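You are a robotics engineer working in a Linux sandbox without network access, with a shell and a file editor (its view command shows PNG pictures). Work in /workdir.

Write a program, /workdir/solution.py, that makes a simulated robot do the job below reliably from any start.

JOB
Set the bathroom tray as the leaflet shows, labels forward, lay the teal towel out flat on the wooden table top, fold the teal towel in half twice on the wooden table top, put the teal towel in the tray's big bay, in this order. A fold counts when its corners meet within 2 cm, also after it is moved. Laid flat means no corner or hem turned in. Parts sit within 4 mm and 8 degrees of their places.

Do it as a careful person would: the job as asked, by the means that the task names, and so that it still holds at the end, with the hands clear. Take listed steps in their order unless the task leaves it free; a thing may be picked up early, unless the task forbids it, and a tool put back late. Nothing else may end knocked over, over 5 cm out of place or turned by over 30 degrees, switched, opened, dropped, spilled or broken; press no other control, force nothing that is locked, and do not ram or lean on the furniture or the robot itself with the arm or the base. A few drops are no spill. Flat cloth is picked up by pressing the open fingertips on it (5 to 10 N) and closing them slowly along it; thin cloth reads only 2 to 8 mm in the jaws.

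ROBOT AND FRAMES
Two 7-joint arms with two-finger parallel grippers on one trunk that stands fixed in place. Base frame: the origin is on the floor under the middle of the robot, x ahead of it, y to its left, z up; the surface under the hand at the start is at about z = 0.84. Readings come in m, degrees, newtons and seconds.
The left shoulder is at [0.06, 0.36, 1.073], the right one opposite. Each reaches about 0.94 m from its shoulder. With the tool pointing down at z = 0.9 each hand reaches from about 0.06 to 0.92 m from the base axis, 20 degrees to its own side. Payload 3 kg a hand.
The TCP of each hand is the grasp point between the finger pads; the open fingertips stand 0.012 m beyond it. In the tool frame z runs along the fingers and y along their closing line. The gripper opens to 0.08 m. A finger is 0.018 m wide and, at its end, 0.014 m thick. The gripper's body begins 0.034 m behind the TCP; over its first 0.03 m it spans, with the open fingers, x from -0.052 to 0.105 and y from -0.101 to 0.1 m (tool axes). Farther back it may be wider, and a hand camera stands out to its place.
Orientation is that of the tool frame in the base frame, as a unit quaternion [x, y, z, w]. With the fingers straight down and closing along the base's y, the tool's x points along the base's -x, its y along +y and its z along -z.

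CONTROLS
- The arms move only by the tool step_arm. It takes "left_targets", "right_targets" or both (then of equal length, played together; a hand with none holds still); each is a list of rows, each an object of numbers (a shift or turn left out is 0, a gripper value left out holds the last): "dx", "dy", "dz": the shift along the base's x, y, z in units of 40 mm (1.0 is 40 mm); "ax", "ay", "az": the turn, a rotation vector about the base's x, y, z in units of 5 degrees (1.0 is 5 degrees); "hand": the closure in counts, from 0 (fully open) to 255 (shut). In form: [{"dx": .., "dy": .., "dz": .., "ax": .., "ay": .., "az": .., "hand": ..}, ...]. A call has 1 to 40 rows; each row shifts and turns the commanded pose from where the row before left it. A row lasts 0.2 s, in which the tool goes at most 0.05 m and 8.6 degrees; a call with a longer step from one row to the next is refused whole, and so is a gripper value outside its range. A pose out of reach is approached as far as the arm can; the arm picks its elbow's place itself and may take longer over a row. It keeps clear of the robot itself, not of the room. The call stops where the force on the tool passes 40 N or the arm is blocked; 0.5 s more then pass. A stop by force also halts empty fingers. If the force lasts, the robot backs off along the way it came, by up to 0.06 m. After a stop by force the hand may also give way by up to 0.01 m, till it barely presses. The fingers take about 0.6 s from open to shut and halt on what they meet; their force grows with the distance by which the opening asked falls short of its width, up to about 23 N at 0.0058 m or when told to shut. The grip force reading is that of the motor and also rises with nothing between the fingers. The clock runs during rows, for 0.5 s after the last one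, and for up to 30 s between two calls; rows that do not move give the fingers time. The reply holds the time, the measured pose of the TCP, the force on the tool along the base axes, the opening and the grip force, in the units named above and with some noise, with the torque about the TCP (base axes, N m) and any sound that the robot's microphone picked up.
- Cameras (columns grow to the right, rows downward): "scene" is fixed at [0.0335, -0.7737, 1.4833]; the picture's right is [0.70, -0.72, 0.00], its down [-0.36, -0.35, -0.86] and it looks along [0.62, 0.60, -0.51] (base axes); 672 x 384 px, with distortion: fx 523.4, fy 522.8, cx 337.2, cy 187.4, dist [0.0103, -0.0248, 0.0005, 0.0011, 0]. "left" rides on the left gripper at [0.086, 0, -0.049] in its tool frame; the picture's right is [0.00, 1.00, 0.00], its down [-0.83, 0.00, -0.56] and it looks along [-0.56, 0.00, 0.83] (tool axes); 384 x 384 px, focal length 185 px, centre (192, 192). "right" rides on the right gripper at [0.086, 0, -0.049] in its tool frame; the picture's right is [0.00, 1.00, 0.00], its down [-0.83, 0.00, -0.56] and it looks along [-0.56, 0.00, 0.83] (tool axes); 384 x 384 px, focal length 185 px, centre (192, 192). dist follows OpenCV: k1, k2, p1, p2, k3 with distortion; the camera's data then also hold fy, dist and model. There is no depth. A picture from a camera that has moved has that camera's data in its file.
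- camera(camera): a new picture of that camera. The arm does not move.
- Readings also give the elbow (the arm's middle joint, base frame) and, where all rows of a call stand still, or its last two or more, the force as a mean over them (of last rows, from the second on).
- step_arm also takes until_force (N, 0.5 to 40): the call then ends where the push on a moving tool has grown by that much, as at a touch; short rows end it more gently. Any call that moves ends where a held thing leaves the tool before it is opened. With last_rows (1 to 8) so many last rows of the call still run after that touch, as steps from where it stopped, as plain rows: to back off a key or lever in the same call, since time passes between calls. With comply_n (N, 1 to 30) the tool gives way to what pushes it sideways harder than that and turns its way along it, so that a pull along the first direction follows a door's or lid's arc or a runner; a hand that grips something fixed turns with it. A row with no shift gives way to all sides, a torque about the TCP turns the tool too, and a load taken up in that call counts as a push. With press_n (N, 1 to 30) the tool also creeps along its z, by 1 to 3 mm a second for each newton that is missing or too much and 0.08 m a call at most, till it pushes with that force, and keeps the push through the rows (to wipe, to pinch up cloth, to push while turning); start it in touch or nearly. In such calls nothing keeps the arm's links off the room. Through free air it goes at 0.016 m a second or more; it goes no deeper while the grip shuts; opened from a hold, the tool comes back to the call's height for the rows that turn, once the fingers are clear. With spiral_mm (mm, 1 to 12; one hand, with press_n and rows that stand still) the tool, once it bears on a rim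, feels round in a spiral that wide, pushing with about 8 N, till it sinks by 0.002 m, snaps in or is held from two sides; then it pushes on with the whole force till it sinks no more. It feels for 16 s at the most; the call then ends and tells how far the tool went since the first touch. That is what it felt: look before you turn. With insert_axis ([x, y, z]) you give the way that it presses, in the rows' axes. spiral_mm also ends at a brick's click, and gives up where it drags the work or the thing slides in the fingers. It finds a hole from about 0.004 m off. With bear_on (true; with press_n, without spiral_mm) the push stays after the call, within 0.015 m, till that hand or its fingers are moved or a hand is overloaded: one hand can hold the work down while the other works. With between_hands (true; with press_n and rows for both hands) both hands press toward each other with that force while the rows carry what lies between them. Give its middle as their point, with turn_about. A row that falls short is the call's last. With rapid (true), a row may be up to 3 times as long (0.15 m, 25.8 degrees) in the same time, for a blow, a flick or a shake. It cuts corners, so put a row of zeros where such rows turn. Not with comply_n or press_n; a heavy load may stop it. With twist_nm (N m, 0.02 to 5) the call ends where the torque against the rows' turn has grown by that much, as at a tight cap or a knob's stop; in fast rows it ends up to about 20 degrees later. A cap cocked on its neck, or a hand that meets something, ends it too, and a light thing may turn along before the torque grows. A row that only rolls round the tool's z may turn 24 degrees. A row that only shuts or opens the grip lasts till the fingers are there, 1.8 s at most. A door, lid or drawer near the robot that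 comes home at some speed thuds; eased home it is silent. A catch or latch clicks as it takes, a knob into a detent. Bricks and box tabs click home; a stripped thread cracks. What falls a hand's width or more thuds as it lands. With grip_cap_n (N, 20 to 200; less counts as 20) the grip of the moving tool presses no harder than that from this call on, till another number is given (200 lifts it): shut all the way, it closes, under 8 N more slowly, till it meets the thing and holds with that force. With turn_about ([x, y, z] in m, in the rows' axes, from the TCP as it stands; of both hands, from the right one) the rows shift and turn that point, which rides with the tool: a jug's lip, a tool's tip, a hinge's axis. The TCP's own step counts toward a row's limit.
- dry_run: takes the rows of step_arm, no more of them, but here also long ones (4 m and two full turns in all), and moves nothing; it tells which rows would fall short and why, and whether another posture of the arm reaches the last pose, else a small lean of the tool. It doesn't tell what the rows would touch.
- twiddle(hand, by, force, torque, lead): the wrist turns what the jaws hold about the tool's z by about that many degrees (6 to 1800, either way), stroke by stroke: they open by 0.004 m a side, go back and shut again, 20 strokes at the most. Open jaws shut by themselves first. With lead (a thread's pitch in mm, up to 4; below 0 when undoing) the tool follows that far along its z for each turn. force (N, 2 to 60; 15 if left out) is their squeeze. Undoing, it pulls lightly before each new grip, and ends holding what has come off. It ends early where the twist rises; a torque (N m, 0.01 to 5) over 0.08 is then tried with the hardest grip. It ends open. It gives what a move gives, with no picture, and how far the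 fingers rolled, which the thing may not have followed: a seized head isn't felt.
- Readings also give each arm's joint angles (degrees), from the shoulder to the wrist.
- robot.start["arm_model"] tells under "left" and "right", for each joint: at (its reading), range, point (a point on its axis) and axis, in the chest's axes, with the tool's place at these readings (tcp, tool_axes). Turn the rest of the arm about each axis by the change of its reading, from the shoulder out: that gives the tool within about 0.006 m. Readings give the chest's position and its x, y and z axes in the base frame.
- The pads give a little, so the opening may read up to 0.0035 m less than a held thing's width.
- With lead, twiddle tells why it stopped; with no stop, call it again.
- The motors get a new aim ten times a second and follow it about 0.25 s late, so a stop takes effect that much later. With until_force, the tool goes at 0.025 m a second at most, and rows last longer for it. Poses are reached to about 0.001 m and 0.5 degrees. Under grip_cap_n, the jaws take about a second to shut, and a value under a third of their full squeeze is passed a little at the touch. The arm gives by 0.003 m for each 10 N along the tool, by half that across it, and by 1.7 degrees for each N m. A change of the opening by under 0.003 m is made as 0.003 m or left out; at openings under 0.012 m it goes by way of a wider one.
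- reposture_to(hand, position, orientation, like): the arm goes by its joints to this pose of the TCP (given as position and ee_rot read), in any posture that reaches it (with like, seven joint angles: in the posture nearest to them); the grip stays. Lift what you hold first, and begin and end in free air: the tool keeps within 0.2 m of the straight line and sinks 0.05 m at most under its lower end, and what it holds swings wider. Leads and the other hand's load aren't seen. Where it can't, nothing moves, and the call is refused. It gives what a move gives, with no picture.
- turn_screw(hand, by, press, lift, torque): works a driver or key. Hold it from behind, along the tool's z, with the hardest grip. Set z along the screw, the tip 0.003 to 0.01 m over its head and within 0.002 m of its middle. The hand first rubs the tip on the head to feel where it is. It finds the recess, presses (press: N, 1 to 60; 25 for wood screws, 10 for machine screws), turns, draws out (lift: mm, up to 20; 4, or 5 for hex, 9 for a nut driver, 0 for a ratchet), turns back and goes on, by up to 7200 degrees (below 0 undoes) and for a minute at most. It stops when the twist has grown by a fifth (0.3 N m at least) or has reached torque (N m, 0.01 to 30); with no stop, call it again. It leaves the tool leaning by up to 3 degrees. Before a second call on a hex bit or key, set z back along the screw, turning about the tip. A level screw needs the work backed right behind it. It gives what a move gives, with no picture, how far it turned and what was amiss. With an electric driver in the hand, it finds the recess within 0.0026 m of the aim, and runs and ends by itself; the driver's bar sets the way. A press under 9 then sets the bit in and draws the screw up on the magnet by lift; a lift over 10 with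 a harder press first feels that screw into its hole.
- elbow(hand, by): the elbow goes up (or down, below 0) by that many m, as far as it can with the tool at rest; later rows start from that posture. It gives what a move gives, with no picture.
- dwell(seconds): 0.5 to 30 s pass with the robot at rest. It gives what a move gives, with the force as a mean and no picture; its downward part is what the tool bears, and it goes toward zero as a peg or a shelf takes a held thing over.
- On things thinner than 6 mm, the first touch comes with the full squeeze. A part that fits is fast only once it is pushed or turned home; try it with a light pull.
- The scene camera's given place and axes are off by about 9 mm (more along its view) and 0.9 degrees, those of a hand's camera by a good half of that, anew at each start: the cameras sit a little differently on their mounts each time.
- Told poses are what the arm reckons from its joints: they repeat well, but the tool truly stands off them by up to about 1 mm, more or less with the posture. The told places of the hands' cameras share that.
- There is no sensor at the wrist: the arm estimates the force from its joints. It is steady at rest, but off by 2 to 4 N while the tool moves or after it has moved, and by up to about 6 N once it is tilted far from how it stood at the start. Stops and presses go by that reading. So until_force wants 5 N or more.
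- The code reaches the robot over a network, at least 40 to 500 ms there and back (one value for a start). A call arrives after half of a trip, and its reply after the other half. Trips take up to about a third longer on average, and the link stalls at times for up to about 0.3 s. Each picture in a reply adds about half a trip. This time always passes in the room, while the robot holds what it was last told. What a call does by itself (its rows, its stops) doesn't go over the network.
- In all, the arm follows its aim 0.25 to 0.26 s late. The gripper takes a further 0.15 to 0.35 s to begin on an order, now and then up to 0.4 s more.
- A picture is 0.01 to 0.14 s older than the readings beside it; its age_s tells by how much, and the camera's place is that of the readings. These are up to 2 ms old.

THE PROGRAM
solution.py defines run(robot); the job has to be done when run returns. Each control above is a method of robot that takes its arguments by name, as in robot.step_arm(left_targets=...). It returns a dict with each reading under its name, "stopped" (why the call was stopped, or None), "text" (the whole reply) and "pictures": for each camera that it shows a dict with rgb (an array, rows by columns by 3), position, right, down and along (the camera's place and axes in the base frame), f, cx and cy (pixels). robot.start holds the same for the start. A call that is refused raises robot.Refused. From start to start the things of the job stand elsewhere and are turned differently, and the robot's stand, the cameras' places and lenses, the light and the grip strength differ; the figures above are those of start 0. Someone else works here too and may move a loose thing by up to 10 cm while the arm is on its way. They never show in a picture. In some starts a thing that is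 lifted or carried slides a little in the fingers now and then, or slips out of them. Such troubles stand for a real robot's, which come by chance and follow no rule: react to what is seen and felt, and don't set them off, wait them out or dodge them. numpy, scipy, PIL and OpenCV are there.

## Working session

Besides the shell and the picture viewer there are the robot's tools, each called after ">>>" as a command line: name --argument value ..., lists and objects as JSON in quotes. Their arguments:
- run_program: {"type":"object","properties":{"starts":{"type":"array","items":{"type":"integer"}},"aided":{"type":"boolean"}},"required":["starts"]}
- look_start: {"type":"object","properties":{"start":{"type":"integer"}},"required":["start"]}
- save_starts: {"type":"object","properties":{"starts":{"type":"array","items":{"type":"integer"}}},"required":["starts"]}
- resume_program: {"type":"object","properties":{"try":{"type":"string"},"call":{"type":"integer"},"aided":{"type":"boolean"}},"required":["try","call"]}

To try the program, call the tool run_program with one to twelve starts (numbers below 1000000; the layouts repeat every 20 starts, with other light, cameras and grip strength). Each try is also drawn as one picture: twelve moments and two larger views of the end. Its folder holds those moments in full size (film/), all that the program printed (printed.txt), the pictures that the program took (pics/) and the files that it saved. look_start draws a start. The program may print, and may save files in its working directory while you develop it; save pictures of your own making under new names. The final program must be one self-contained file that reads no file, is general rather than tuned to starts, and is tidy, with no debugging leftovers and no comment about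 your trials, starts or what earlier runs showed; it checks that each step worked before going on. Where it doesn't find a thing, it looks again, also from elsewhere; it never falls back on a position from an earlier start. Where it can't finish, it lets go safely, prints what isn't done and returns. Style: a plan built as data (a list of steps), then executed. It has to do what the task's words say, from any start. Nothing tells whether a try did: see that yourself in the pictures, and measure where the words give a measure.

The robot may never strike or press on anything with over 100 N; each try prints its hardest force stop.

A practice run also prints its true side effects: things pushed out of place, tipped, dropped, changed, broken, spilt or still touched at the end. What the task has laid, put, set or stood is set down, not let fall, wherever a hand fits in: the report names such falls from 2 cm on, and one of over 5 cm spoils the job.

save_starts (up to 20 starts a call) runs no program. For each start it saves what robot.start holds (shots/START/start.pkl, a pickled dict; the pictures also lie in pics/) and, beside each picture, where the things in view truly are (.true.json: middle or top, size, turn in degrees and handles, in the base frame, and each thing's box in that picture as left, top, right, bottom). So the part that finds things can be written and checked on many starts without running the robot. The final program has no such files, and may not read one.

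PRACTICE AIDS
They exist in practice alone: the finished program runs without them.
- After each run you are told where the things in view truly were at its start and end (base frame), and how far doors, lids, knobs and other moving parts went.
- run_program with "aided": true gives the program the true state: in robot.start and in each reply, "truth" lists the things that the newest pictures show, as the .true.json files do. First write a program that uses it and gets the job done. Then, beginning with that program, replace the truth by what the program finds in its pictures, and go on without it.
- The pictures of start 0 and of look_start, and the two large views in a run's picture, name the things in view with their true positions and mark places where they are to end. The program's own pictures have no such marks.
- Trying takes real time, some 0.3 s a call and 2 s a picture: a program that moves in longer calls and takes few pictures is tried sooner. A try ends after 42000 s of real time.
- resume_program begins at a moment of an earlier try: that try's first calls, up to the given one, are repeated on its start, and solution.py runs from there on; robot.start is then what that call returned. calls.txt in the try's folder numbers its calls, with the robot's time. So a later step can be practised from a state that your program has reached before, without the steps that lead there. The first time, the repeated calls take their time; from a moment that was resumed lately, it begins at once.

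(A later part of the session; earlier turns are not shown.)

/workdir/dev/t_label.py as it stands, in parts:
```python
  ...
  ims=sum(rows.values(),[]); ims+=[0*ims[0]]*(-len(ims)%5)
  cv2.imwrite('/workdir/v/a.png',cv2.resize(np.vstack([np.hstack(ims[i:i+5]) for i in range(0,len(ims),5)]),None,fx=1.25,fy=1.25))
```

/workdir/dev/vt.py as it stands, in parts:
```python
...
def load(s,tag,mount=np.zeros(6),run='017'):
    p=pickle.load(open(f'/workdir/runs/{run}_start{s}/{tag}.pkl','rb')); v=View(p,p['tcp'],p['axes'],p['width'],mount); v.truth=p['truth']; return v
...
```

>>> run_program --starts '[20,48,35,416]' --aided true

```text
start 20: the program ran to its end; ended at 205 s after 91 calls; force stops 0; side effects: none; picture: runs/025_start20/film.png
truly, at the start (base frame, m): shampoo refill middle [0.64, 0.005, 0.894], turned -60.0 degrees; shower gel refill middle [0.64, 0.12, 0.894], turned -125.0 degrees; body lotion refill middle [0.64, 0.062, 0.894], turned -70.0 degrees; tooth mug middle [0.55, 0.11, 0.887], turned -90.0 degrees; china soap dish middle [0.555, 0.018, 0.856], turned -10.0 degrees; lemon soap middle [0.467, 0.095, 0.856], turned -102.0 degrees; mug cover middle [0.465, 0.01, 0.854], turned -90.0 degrees; teal towel middle [0.561, -0.287, 0.86], its own corners [[0.641, -0.198, 0.843], [0.567, -0.272, 0.843], [0.389, -0.252, 0.843], [0.569, -0.449, 0.843]], 35% lying open; wooden table top top [0.795, -0.3, 0.84], turned -90.0 degrees; tray's big bay top [0.555, 0.064, 0.846], turned -90.0 degrees; wooden bathroom tray middle [0.555, 0.11, 0.855], turned -90.0 degrees; stud press lever middle [0.906, 0.06, 1.162], turned to -0.0 degrees (shut 0.0, open 38.0); film sleeve middle [0.7, -0.6, 0.84], its own corners [[0.76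, -0.68, 0.84], [0.76, -0.52, 0.84], [0.64, -0.52, 0.84], [0.64, -0.68, 0.84]], 100% lying open; bathroom tray leaflet middle [0.895, -0.425, 0.973], turned -90.0 degrees; face towel middle [0.82, 0.38, 1.039], its own corners [[0.952, 0.314, 1.037], [0.951, 0.319, 1.042], [0.69, 0.32, 1.043], [0.691, 0.316, 1.037]], 52% lying open; laundry scale pan middle [0.82, 0.38, 1.035], slid to 0.0003 (shut 0.0, open 0.03)
truly, at the end (base frame, m): shampoo refill middle [0.64, 0.005, 0.894], turned -60.0 degrees; shower gel refill middle [0.64, 0.12, 0.894], turned -125.0 degrees; body lotion refill middle [0.64, 0.062, 0.894], turned -70.0 degrees; tooth mug middle [0.55, 0.11, 0.887], turned -90.0 degrees; china soap dish middle [0.555, 0.018, 0.856], turned -10.0 degrees; lemon soap middle [0.467, 0.095, 0.856], turned -102.0 degrees; mug cover middle [0.465, 0.01, 0.854], turned -90.0 degrees; teal towel middle [0.574, -0.304, 0.843], its own corners [[0.42, -0.509, 0.843], [0.718, -0.502, 0.843], [0.736, -0.109, 0.845], [0.442, -0.091, 0.843]], 98% lying open; wooden table top top [0.795, -0.3, 0.84], turned -90.0 degrees; tray's big bay top [0.555, 0.064, 0.846], turned -90.0 degrees; bathroom tray leaflet middle [0.895, -0.425, 0.973], turned -90.0 degrees; wooden bathroom tray middle [0.555, 0.11, 0.855], turned -90.0 degrees; yellow t-shirt middle [0.518, 0.407, 0.89], its own corners (two of the hem, then the upper outer ends) [[0.51, 0.487, 0.858], [0.521, 0.416, 0.857], [0.42, 0.358, 0.857], [0.594, 0.462, 0.857]], the middle of its top edge [0.494, 0.32, 0.864], 20% lying open; small blue tub middle [0.509, 0.411, 0.894], turned -90.0 degrees; face towel middle [0.82, 0.38, 1.039], its own corners [[0.952, 0.314, 1.037], [0.951, 0.319, 1.042], [0.69, 0.32, 1.043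], [0.691, 0.316, 1.037]], 52% lying open; film sleeve middle [0.488, -0.55, 0.84], its own corners [[0.587, -0.543, 0.84], [0.456, -0.458, 0.84], [0.388, -0.556, 0.84], [0.522, -0.644, 0.84]], 100% lying open
truly, parts that move: stud press lever turns from 0 (shut) to 38 (open) degrees: -0 at the start, -0 to -0 on the way, -0 at the end; laundry scale pan slides from 0 (shut) to 30 (open) mm: 0.3 at the start, 0.3 to 0.3 on the way, 0.3 at the end; stud press ram slides from 0 (shut) to 46 (open) mm: -0 at the start, -0 to -0 on the way, -0 at the end; spray bottle trigger turns from 0 (shut) to 20 (open) degrees: -0 at the start, -0 to -0 on the way, -0 at the end

start 48: the program ran to its end; ended at 47 s after 27 calls; force stops 0; side effects: teal towel is still touched; picture: runs/025_start48/film.png
truly, at the start (base frame, m): shampoo refill middle [0.54, -0.045, 0.894], turned -60.0 degrees; shower gel refill middle [0.514, 0.067, 0.894], turned 22.0 degrees; body lotion refill middle [0.54, 0.012, 0.894], turned -70.0 degrees; tooth mug middle [0.45, 0.06, 0.887], turned -90.0 degrees; china soap dish middle [0.455, -0.032, 0.856], turned -10.0 degrees; lemon soap middle [0.367, 0.045, 0.856], turned -102.0 degrees; mug cover middle [0.365, -0.04, 0.854], turned -90.0 degrees; teal towel middle [0.461, -0.337, 0.86], its own corners [[0.541, -0.248, 0.843], [0.467, -0.322, 0.843], [0.289, -0.302, 0.843], [0.469, -0.499, 0.843]], 35% lying open; wooden table top top [0.695, -0.35, 0.84], turned -90.0 degrees; tray's big bay top [0.455, 0.014, 0.846], turned -90.0 degrees; wooden bathroom tray middle [0.455, 0.06, 0.855], turned -90.0 degrees; yellow t-shirt middle [0.418, 0.357, 0.89], its own corners (two of the hem, then the upper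 outer ends) [[0.41, 0.437, 0.858], [0.421, 0.365, 0.857], [0.32, 0.308, 0.857], [0.494, 0.412, 0.857]], the middle of its top edge [0.394, 0.27, 0.864], 20% lying open; bathroom tray leaflet middle [0.795, -0.475, 0.973], turned -90.0 degrees
truly, at the end (base frame, m): shampoo refill middle [0.54, -0.045, 0.894], turned -60.0 degrees; shower gel refill middle [0.514, 0.067, 0.894], turned 22.0 degrees; tooth mug middle [0.45, 0.06, 0.887], turned -90.0 degrees; china soap dish middle [0.455, -0.032, 0.856], turned -10.0 degrees; lemon soap middle [0.367, 0.045, 0.856], turned -102.0 degrees; mug cover middle [0.365, -0.04, 0.854], turned -90.0 degrees; teal towel middle [0.463, -0.341, 0.866], its own corners [[0.541, -0.248, 0.843], [0.467, -0.322, 0.843], [0.289, -0.315, 0.846], [0.485, -0.479, 0.935]], 34% lying open; film sleeve middle [0.6, -0.65, 0.84], its own corners [[0.66, -0.73, 0.84], [0.66, -0.57, 0.84], [0.54, -0.57, 0.84], [0.54, -0.73, 0.84]], 100% lying open; bathroom tray leaflet middle [0.795, -0.475, 0.973], turned -90.0 degrees; long beige tray middle [0.43, -0.527, 0.575], turned -90.0 degrees; wooden bathroom tray middle [0.455, 0.06, 0.855], turned -90.0 degrees
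truly, parts that move: laundry scale pan slides from 0 (shut) to 30 (open) mm: 0.3 at the start, 0.3 to 0.3 on the way, 0.3 at the end; stud press lever turns from 0 (shut) to 38 (open) degrees: -0 at the start, -0 to -0 on the way, -0 at the end; stud press ram slides from 0 (shut) to 46 (open) mm: -0 at the start, -0 to -0 on the way, -0 at the end

start 35: the program ran to its end; ended at 42 s after 25 calls; force stops 0; side effects: teal towel is still touched; picture: runs/025_start35/film.png
truly, at the start (base frame, m): shampoo refill middle [0.59, -0.045, 0.894], turned -60.0 degrees; shower gel refill middle [0.568, 0.093, 0.894], turned -89.0 degrees; body lotion refill middle [0.59, 0.012, 0.894], turned -70.0 degrees; tooth mug middle [0.5, 0.06, 0.887], turned -90.0 degrees; china soap dish middle [0.505, -0.032, 0.856], turned -10.0 degrees; lemon soap middle [0.417, 0.045, 0.856], turned -102.0 degrees; teal towel middle [0.511, -0.337, 0.86], its own corners [[0.591, -0.248, 0.843], [0.517, -0.322, 0.843], [0.339, -0.302, 0.843], [0.519, -0.499, 0.843]], 35% lying open; wooden table top top [0.745, -0.35, 0.84], turned -90.0 degrees; tray's big bay top [0.505, 0.014, 0.846], turned -90.0 degrees; small cream tub middle [0.472, 0.551, 0.902], turned -90.0 degrees; yellow t-shirt middle [0.468, 0.357, 0.89], its own corners (two of the hem, then the upper outer ends) [[0.46, 0.437, 0.858], [0.471, 0.366, 0.857], [0.37, 0.308, 0.857], [0.544, 0.412, 0.857]], the middle of its top edge [0.444, 0.27, 0.864], 20% lying open; small blue tub middle [0.459, 0.361, 0.894], turned -90.0 degrees; face towel middle [0.77, 0.33, 1.039], its own corners [[0.902, 0.264, 1.037], [0.901, 0.269, 1.042], [0.64, 0.27, 1.043], [0.641, 0.266, 1.037]], 52% lying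 open; laundry scale pan middle [0.77, 0.33, 1.035], slid to 0.0003 (shut 0.0, open 0.03); film sleeve middle [0.65, -0.65, 0.84], its own corners [[0.71, -0.73, 0.84], [0.71, -0.57, 0.84], [0.59, -0.57, 0.84], [0.59, -0.73, 0.84]], 100% lying open; bathroom tray leaflet middle [0.845, -0.475, 0.973], turned -90.0 degrees
truly, at the end (base frame, m): shampoo refill middle [0.59, -0.045, 0.894], turned -60.0 degrees; shower gel refill middle [0.568, 0.093, 0.894], turned -89.0 degrees; body lotion refill middle [0.59, 0.012, 0.894], turned -70.0 degrees; tooth mug middle [0.5, 0.06, 0.887], turned -90.0 degrees; china soap dish middle [0.505, -0.032, 0.856], turned -10.0 degrees; lemon soap middle [0.417, 0.045, 0.856], turned -102.0 degrees; mug cover middle [0.415, -0.04, 0.854], turned -90.0 degrees; teal towel middle [0.511, -0.338, 0.859], its own corners [[0.591, -0.248, 0.843], [0.517, -0.322, 0.843], [0.345, -0.298, 0.842], [0.523, -0.492, 0.845]], 34% lying open; wooden table top top [0.745, -0.35, 0.84], turned -90.0 degrees; tray's big bay top [0.505, 0.014, 0.846], turned -90.0 degrees; film sleeve middle [0.65, -0.65, 0.84], its own corners [[0.71, -0.73, 0.84], [0.71, -0.57, 0.84], [0.59, -0.57, 0.84], [0.59, -0.73, 0.84]], 100% lying open; bathroom tray leaflet middle [0.845, -0.475, 0.973], turned -90.0 degrees; wooden bathroom tray middle [0.505, 0.06, 0.855], turned -90.0 degrees
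truly, parts that move: laundry scale pan slides from 0 (shut) to 30 (open) mm: 0.3 at the start, 0.3 to 0.3 on the way, 0.3 at the end; stud press lever turns from 0 (shut) to 38 (open) degrees: -0 at the start, -0 to -0 on the way, -0 at the end; stud press ram slides from 0 (shut) to 46 (open) mm: -0 at the start, -0 to -0 on the way, -0 at the end

start 416: the program ran to its end; ended at 29 s after 21 calls; force stops 0; side effects: none; picture: runs/025_start416/film.png
truly, at the start (base frame, m): shampoo refill middle [0.54, -0.145, 0.894], turned -60.0 degrees; shower gel refill middle [0.521, -0.028, 0.894], turned 88.0 degrees; body lotion refill middle [0.54, -0.088, 0.894], turned -70.0 degrees; tooth mug middle [0.45, -0.04, 0.887], turned -90.0 degrees; china soap dish middle [0.455, -0.132, 0.856], turned -10.0 degrees; lemon soap middle [0.367, -0.055, 0.856], turned -102.0 degrees; mug cover middle [0.365, -0.14, 0.854], turned -90.0 degrees; teal towel middle [0.461, -0.437, 0.86], its own corners [[0.541, -0.348, 0.843], [0.467, -0.422, 0.843], [0.289, -0.402, 0.843], [0.469, -0.599, 0.843]], 35% lying open; wooden table top top [0.695, -0.45, 0.84], turned -90.0 degrees; tray's big bay top [0.455, -0.086, 0.846], turned -90.0 degrees; stud press lever middle [0.806, -0.09, 1.162], turned to -0.0 degrees (shut 0.0, open 38.0); wooden bathroom tray middle [0.455, -0.04, 0.855], turned -90.0 degrees; stud press ram middle [0.855, -0.09, 0.986], slid to -0.0 (shut 0.0, open 0.046); press stud middle [0.73, -0.11, 0.842], turned 90.0 degrees; press stud middle [0.73, -0.075, 0.842], turned 90.0 degrees; press stud middle [0.73, -0.145, 0.842], turned 90.0 degrees
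truly, at the end (base frame, m): shampoo refill middle [0.54, -0.145, 0.894], turned -60.0 degrees; shower gel refill middle [0.521, -0.028, 0.894], turned 88.0 degrees; body lotion refill middle [0.54, -0.088, 0.894], turned -70.0 degrees; tooth mug middle [0.45, -0.04, 0.887], turned -90.0 degrees; china soap dish middle [0.455, -0.132, 0.856], turned -10.0 degrees; lemon soap middle [0.367, -0.055, 0.856], turned -102.0 degrees; mug cover middle [0.365, -0.14, 0.854], turned -90.0 degrees; teal towel middle [0.461, -0.437, 0.86], its own corners [[0.541, -0.348, 0.843], [0.467, -0.422, 0.843], [0.289, -0.402, 0.843], [0.469, -0.599, 0.843]], 35% lying open; wooden table top top [0.695, -0.45, 0.84], turned -90.0 degrees; tray's big bay top [0.455, -0.086, 0.846], turned -90.0 degrees; film sleeve middle [0.6, -0.75, 0.84], its own corners [[0.66, -0.83, 0.84], [0.66, -0.67, 0.84], [0.54, -0.67, 0.84], [0.54, -0.83, 0.84]], 100% lying open; bathroom tray leaflet middle [0.795, -0.575, 0.973], turned -90.0 degrees
truly, parts that move: stud press lever turns from 0 (shut) to 38 (open) degrees: -0 at the start, -0 to -0 on the way, -0 at the end; stud press ram slides from 0 (shut) to 46 (open) mm: -0 at the start, -0 to -0 on the way, -0 at the end; laundry scale pan slides from 0 (shut) to 30 (open) mm: 0.3 at the start, 0.3 to 0.3 on the way, 0.3 at the end
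```

```bash
cd /workdir; for s in 20 48 35 416; do echo "## $s"; grep -v "JOINTS\|^tray" runs/025_start$s/log.txt | cut -c1-230 | head -34; done; cat > dev/pv.py <<'E'
"""pv.py scale cols run:start:n ... -> v/a.png"""
import sys,pickle,cv2,numpy as np
ims=[]
for a in sys.argv[3:]:
    r,s,ns=a.split(':')
    for n in ns.split(','):
        im=pickle.load(open('/workdir/runs/0%s_start%s/p%03d.pkl'%(r,s,int(n)),'rb'))['rgb'][:,:,::-1].copy(); im=cv2.resize(im,None,fx=float(sys.argv[1]),fy=float(sys.argv[1])); cv2.putText(im,'%s p%s'%(s,n),(3,12),0,.45,(0,0,255),1); ims.append(im)
c=int(sys.argv[2]); ims+=[0*ims[0]]*(-len(ims)%c); cv2.imwrite('/workdir/v/a.png',np.vstack([np.hstack(ims[i:i+c]) for i in range(0,len(ims),c)]))
E
```

```text
## 20
 p8 look t28 (641 -198 843) (567 -272 843) (389 -252 843) (569 -449 843) 0.35
    quad (389 -251) (505 -420) (670 -298) (654 -174) sides (205 206 124 275) bow 59 area 413 True front 0.374 side -0.071
  p9 corner left (-2 1) flaw 1.4 true(-2 3)
  p10 corner right (1 -2) flaw 0.5 true(0 -3)
  held 0.0062 0.0053 pinch t39
DRAG_OPEN
  held 0.0031 0.005 carry t43
  held 0.0031 0.005 carry t44
  held 0.0031 0.005 carry t50
  p11 corner right (13 -14) flaw 0.6 true(0 -2)
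  p12 corner right (1 -1) flaw 1.1 true(1 -2)
  held 0.0064 pinch t64
HANG_AND_LAY
  held 0.0025 0.0062 carry t69
  stretch False 0.3779
  held 0.0028 0.0062 carry t77
 p13 look t84 (437 -540 843) (731 -517 843) (713 -124 843) (420 -123 843) 0.98
    quad (422 -125) (438 -540) (729 -517) (713 -122) sides (415 292 396 291) bow 13 area 1176 True front 0.374 side -0.071
  p14 corner left (-3 2) flaw 0.5 true(-1 0)
  p15 corner right (0 0) flaw 0.4 true(1 0)
  held 0.0062 0.0062 pinch t97
HANG_AND_LAY
  held 0.0059 0.0059 carry t100
  stretch False 0.3791
  held 0.0059 0.0059 carry t108
 p16 look t114 (648 -519 854) (439 -525 845) (439 -108 845) (652 -111 850) 0.86
    quad (444 -110) (441 -524) (681 -539) (683 -96) sides (414 241 443 239) bow 15 area 1038 True front 0.374 side -0.071
  p17 corner left (-3 3) flaw 0.5 true(2 0)
  p18 corner right (0 0) flaw 0.4 true(1 1)
  held 0.0062 0.0053 pinch t126
HANG_AND_LAY
  held 0.0059 0.0031 carry t129
  stretch False 0.3779
  held 0.0059 0.0031 carry t137
## 48
  straighten left [4.1, -49.7, -21.2, 142.1, -16.3, 85.7, -18.5] [-26.4, -45.5, 0.0, 142.7, -0.4, 82.7, -36.4]
 p8 look t31 (541 -248 843) (467 -322 843) (289 -302 843) (469 -499 843) 0.35
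    quad (290 -299) (405 -468) (571 -345) (553 -226) sides (204 206 121 272) bow 59 area 405 True front 0.274 side -0.120
  p9 corner left (-1 2) flaw 1.3 true(0 5)
  p10 corner right (1 -2) flaw 0.6 true(1 0)
  held 0.0065 0.0065 pinch t46
DRAG_OPEN
   NOTE ['stopped in row 3 (left hand): the held thing left the tool; the commanded pose is now the measured one'] w 0 0.0059
SETBACK stopped in row 3 (left hand): the held thing left the tool; the commanded pose is now the measured one ['lay_flat:1605', 'g:1744', 'drag_open:1536', 'carry_hem:1504', 'carry:1492', 'move:161', 'play:178'] [0.332, -0.2947, 
## 35
 p8 look t28 (591 -248 843) (517 -322 843) (339 -302 843) (519 -499 843) 0.35
    quad (340 -300) (458 -469) (620 -346) (603 -225) sides (206 204 122 274) bow 57 area 407 True front 0.323 side -0.121
  p9 corner left (-1 1) flaw 1.5 true(0 4)
  p10 corner right (1 -3) flaw 0.5 true(1 -2)
  held 0 0.0057 pinch t42
SETBACK the left hand does not hold all that it should of the towel ['lay_flat:1603', 'pinch:1484', 'g:1744', 'check_held:1489'] [0.3663, -0.3098, 0.8579, -48.0428, 11.8435, -13.8443] [0.5133, -0.4733, 0.8569, 132.3694, -11.6104, 
## 416
 p8 look t26 (541 -348 843) (467 -422 843) (289 -402 843) (469 -599 843) 0.35
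    quad (292 -400) (406 -567) (568 -448) (552 -325) sides (202 201 124 271) bow 60 area 395 True front 0.272 side -0.219
   NOTE ['left hand out of reach, approached as far as the arm can: row 8 (row 8: the arm would meet the other arm; short by 0.043 m and 0.0 degrees)'] w 0.0471 0.0471
SETBACK the left hand fell short of its goal ['lay_flat:1602', 'aim:1469', 'hover:1465', 'check:204'] [0.3182, -0.4096, 1.0155, -48.0428, 12.137, -13.4718] [0.4618, -0.5697, 0.9734, 132.0632, -12.003, 13.5252]
```

```bash
cd /workdir; grep -v "JOINTS\|^tray" runs/025_start20/log.txt | cut -c1-200 | tail -n +35 | grep "look\|quad\|TOW\|SETB\|NOTE"; python3 dev/pv.py 1.1 3 25:35:9,10 25:20:13,16,19,22
```

```text
 p19 look t142 (438 -524 843) (626 -519 851) (642 -107 850) (443 -107 843) 0.83
    quad (446 -110) (441 -522) (680 -531) (687 -107) sides (412 239 423 241) bow 9 area 988 True front 0.374 side -0.071
 p22 look t176 (647 -517 852) (438 -518 843) (445 -103 843) (651 -107 850) 0.85
    quad (450 -104) (441 -517) (681 -539) (686 -92) sides (413 241 447 235) bow 17 area 1031 True front 0.374 side -0.071
 p25 look t204 (420 -509 843) (718 -502 843) (736 -109 845) (442 -91 843) 0.98
    quad (446 -95) (422 -508) (715 -503) (737 -110) sides (414 293 394 291) bow 10 area 1187 True front 0.374 side -0.071
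SETBACK the towel does not lie flat ['lay_flat:1611'] [0.4443, 0.208, 1.1799, -30.269, 0.0807, -0.1406] [0.6644, -0.3101, 1.1596, 0.0, -30.1284, 0.3476]
```

View /workdir/v/a.png

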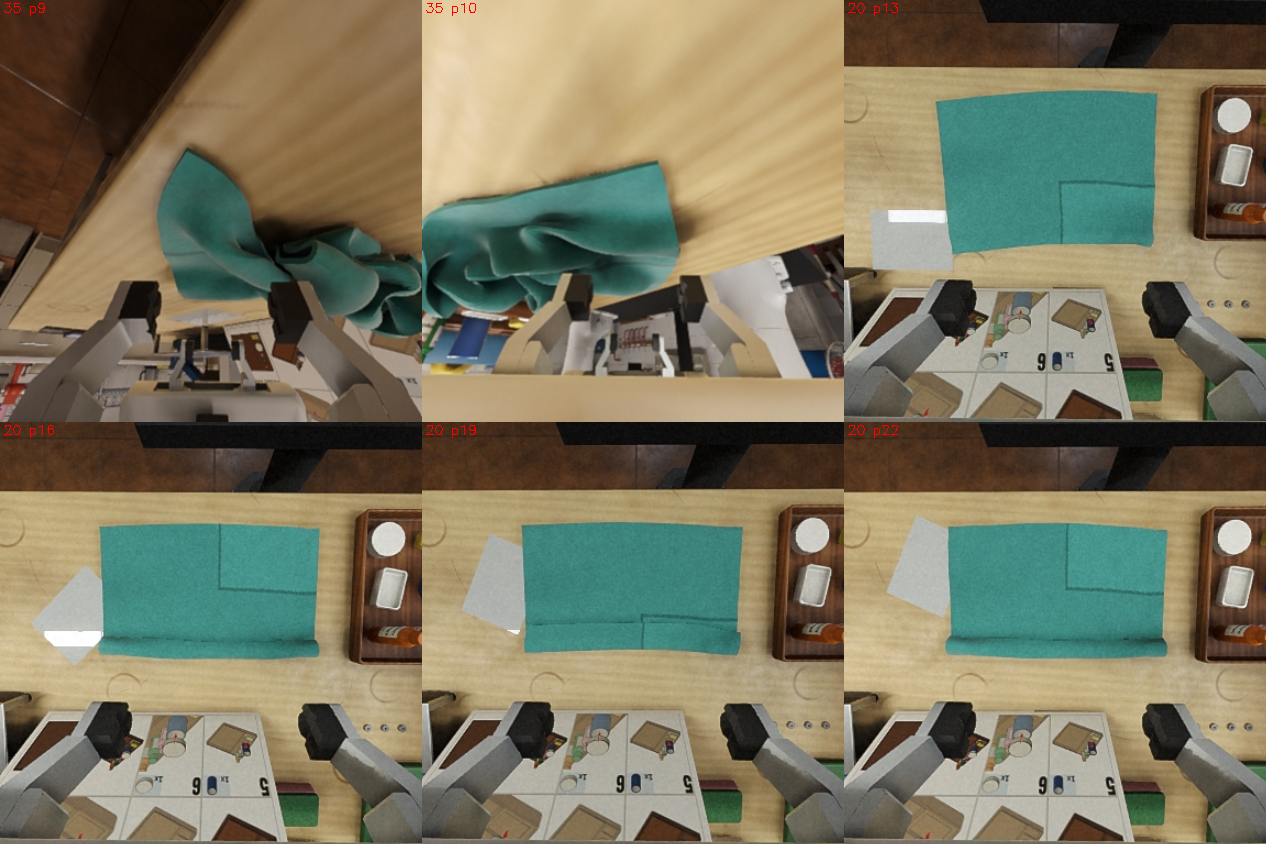

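```bash
cd /workdir; ls; ls dev; wc -l dev/*.py; cat dev/mk.sh
```

```text
__pycache__
dev
pics
runs
shots
solution.py
start0
v
cloth.py
core.py
dbg.py
dbgt.py
dbgw.py
e1.py
e10.py
e11.py
e12.py
e13.py
e14.py
e15.py
e16.py
e17.py
e18.py
e2.py
e3.py
e4.py
e5.py
e6.py
e7.py
e8.py
e9.py
find.py
last.sh
lib0.py
mk.sh
mock.py
multi.sh
pv.py
rect.py
room.py
see.py
show.py
t_heap.py
t_held.py
t_label.py
t_label2.py
t_like.py
t_loc.py
t_plan.py
t_surv.py
towel.py
tray.py
tw0.py
vt.py
   104 dev/cloth.py
   204 dev/core.py
    38 dev/dbg.py
    35 dev/dbgt.py
    25 dev/dbgw.py
    13 dev/e1.py
    25 dev/e10.py
    32 dev/e11.py
    27 dev/e12.py
    14 dev/e13.py
    36 dev/e14.py
     8 dev/e15.py
    20 dev/e16.py
     4 dev/e17.py
     9 dev/e18.py
    22 dev/e2.py
    10 dev/e3.py
    16 dev/e4.py
     8 dev/e5.py
    22 dev/e6.py
    66 dev/e7.py
    20 dev/e8.py
    13 dev/e9.py
   332 dev/find.py
   104 dev/lib0.py
    34 dev/mock.py
     8 dev/pv.py
    13 dev/rect.py
   106 dev/room.py
   144 dev/see.py
    11 dev/show.py
    11 dev/t_heap.py
    19 dev/t_held.py
    24 dev/t_label.py
    19 dev/t_label2.py
    23 dev/t_like.py
    27 dev/t_loc.py
    18 dev/t_plan.py
    27 dev/t_surv.py
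   345 dev/towel.py
   451 dev/tray.py
    88 dev/tw0.py
    22 dev/vt.py
  2597 total
#!/bin/bash
cd /workdir; cat dev/core.py dev/see.py dev/find.py dev/room.py dev/tray.py ${X:-} dev/dbg.py dev/dbgt.py "$@" > solution.py; python3 -m py_compile solution.py && wc -l solution.py
```

```bash
cd /workdir; cat dev/core.py
```

```text
import itertools
import math
from dataclasses import dataclass

import cv2
import numpy as np
from scipy import ndimage, optimize
from scipy.sparse import csgraph
from scipy.spatial.transform import Rotation

HANDS = ("left", "right")
SHOULDER = {"left": np.array([0.06, 0.36, 1.073]), "right": np.array([0.06, -0.36, 1.073])}
SIDE = {"left": 1.0, "right": -1.0}
TOOL_DOWN = np.diag([-1.0, 1.0, -1.0])
TABLE = 0.84
FINGERTIP = 0.012
WRIST_REACH = 0.705
REST_JOINTS = [-26.0, -45.0, 0.0, 142.0, 0.0, 83.0, -36.0]


class Setback(Exception):
    """A step did not work out; it may be tried again."""


def unit(v):
    v = np.asarray(v, float)
    return v / max(np.linalg.norm(v), 1e-12)


def heading(v):
    return math.degrees(math.atan2(v[1], v[0]))


def towards(degrees):
    return np.array([math.cos(math.radians(degrees)), math.sin(math.radians(degrees))])


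def left_of(v):
    return np.array([-v[1], v[0]])


def wrap(angle, period=360.0):
    return (angle + period / 2) % period - period / 2


def turned(v, degrees):
    """The plane vector or vectors v, turned about the origin."""
    c, s = towards(degrees)
    return np.asarray(v, float) @ np.array([[c, s], [-s, c]])


def pose(xy, z, yaw, lean=(0.0, 0.0)):
    """A tool pose: the TCP, the way its camera faces, and the way and degrees its fingers lean."""
    return np.array([xy[0], xy[1], z, yaw, lean[0], lean[1]], float)


def shifted(p, dx=0.0, dy=0.0, dz=0.0):
    return p + np.array([dx, dy, dz, 0, 0, 0])


def tool_axes(p):
    lean = Rotation.from_rotvec([p[5], -p[4], 0.0], degrees=True)
    return (lean * Rotation.from_euler("z", p[3], degrees=True)).as_matrix() @ TOOL_DOWN


def bearing(hand, xy):
    return heading(np.asarray(xy[:2]) - SHOULDER[hand][:2])


def wrist_angles(hand, p):
    """About what the last two joints read at this pose with the elbow up: the wrist's bend, and its turn (-209 to 119)."""
    axes = tool_axes(p)
    along, centre = axes[:, 2], p[:3] - 0.207 * axes[:, 2] - SHOULDER[hand]
    forearm, outward = np.r_[unit(centre[:2]), 0.0], np.zeros(3)
    for _ in range(5):
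        outward = unit(outward + unit(forearm - forearm @ along * along))
        wrist = centre - 0.088 * outward
        span = np.linalg.norm(wrist)
        slope = math.asin(wrist[2] / span) - math.acos(min((span ** 2 + 0.0476) / (0.7856 * span), 1.0)) - 0.2116
        forearm = np.r_[unit(wrist[:2]) * math.cos(slope), math.sin(slope)]
    upright = SIDE[hand] * (p[3] - bearing(hand, p))
    turn = SIDE[hand] * heading(-outward @ axes)
    return math.degrees(math.acos(forearm @ along)), upright + wrap(turn - upright)


def easy_yaw(hand, xy, yaw, period=360.0):
    """The equivalent of the yaw that is nearest to the middle of the wrist's range."""
    middle = bearing(hand, xy) - 45.0 * SIDE[hand]
    return middle + wrap(yaw - middle, period)


def wrist_distance(hand, p):
    along = tool_axes(p)[:, 2]
    v = p[:3] - 0.207 * along - SHOULDER[hand]
    axial = v @ along
    return math.hypot(math.sqrt(max(v @ v - axial * axial, 0.0)) - 0.088, axial)


def in_reach(hand, p):
    """The pose, leaning away from the shoulder as far as is needed to reach it."""
    p = p.copy()
    for _ in range(70):
        if wrist_distance(hand, p) <= WRIST_REACH:
            break
        p[4:] += towards(bearing(hand, p))
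    return p


def counts(opening):
    return float(np.clip(255.0 * (1.0 - opening / 0.08), 0.0, 255.0))


class Arms:
    """Moves the two arms along straight lines between poses and keeps the newest readings."""

    def __init__(self, robot):
        self.robot = robot
        self.now = robot.start

    def call(self, control, **arguments):
        try:
            reply = getattr(self.robot, control)(**arguments)
        except self.robot.Refused as refusal:
            raise Setback(f"{control} was refused: {refusal}") from refusal
        if "left_position" in reply:
            self.now = reply
        return reply

    def axes(self, hand):
        return Rotation.from_quat(self.now[hand + "_ee_rot"]).as_matrix()

    def pose(self, hand):
        place, axes = np.array(self.now[hand + "_position"], float), self.axes(hand)
        lean = unit(axes[:2, 2]) * math.degrees(math.acos(np.clip(-axes[2, 2], -1, 1)))
        upright = Rotation.from_rotvec([-lean[1], lean[0], 0.0], degrees=True).as_matrix() @ axes
        about = bearing(hand, place) + SIDE[hand] * self.now[hand + "_joint angles"][6]
        return pose(place, place[2], about + wrap(heading(-upright[:, 0]) - about), lean)

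    def width(self, hand):
        return self.now[hand + "_width"]

    def push(self, hand):
        return self.now[hand + "_ft_force"][2]

    def move(self, paths, step=0.045, turn=8.0, opening=None, rest=0, **options):
        """Takes each hand through its list of poses; the hands pass their poses together."""
        paths = {h: [self.pose(h)] + list(np.atleast_2d(path)) for h, path in paths.items()}
        rows = {h: [] for h in paths}
        for leg in range(1, len(next(iter(paths.values())))):
            spans = [path[leg] - path[leg - 1] for path in paths.values()]
            need = max(max(np.linalg.norm(s[:3]) / step, np.linalg.norm(s[3:]) / turn) for s in spans)
            for hand, path in paths.items():
                stops = np.linspace(path[leg - 1], path[leg], max(1, math.ceil(need - 1e-6)) + 1)
                rows[hand] += [self.row(a, b) for a, b in zip(stops, stops[1:])]
        for hand_rows in rows.values():
            hand_rows += [{} for _ in range(rest)]
            if opening is not None:
                hand_rows[0]["hand"] = counts(opening)
        if step > 0.05 or turn > 8.3:
            options["rapid"] = True
        return self.play(rows, **options)

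    def travel(self, paths, **options):
        """A brisk move through free air."""
        return self.move(paths, step=0.08, turn=20.0, **options)

    @staticmethod
    def row(a, b):
        turn = Rotation.from_matrix(tool_axes(b) @ tool_axes(a).T).as_rotvec(degrees=True)
        values = np.r_[(b[:3] - a[:3]) / 0.04, turn / 5.0]
        return {key: float(v) for key, v in zip(("dx", "dy", "dz", "ax", "ay", "az"), values)}

    def play(self, rows, **options):
        for first in range(0, len(next(iter(rows.values()))), 40):
            reply = self.call("step_arm", **{h + "_targets": r[first:first + 40] for h, r in rows.items()}, **options)
            if reply["stopped"]:
                if "left the tool" in reply["stopped"] or "until_force" not in options:
                    raise Setback(reply["stopped"])
                break
        return reply

    def touch(self, paths, force, step=0.004):
        """Moves slowly till the push on the hand has grown by the force; tells whether it did."""
        return bool(self.move(paths, step=step, until_force=force)["stopped"])

    def straighten(self, hand):
        """At the hand's resting place, brings its elbow back up where it has wandered."""
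        if np.abs(np.subtract(self.now[hand + "_joint angles"], REST_JOINTS)).max() > 30.0:
            self.call("reposture_to", hand=hand, position=list(self.now[hand + "_position"]),
                      orientation=list(self.now[hand + "_ee_rot"]), like=REST_JOINTS)

    def grip(self, hands, openings, **options):
        """Takes the fingers through these openings with the arms at rest."""
        return self.play({h: [{"hand": counts(o)} for o in np.atleast_1d(openings)] for h in hands}, **options)

    def miss(self, hand, goal):
        """How far the hand stands from the pose: in m and in degrees."""
        turn = Rotation.from_matrix(tool_axes(goal) @ self.axes(hand).T).magnitude()
        return np.linalg.norm(self.pose(hand)[:3] - goal[:3]), math.degrees(turn)

    def check(self, hand, goal):
        distance, angle = self.miss(hand, goal)
        if distance > 0.008 or angle > 4.0:
            raise Setback(f"the {hand} hand fell short of its goal")
```

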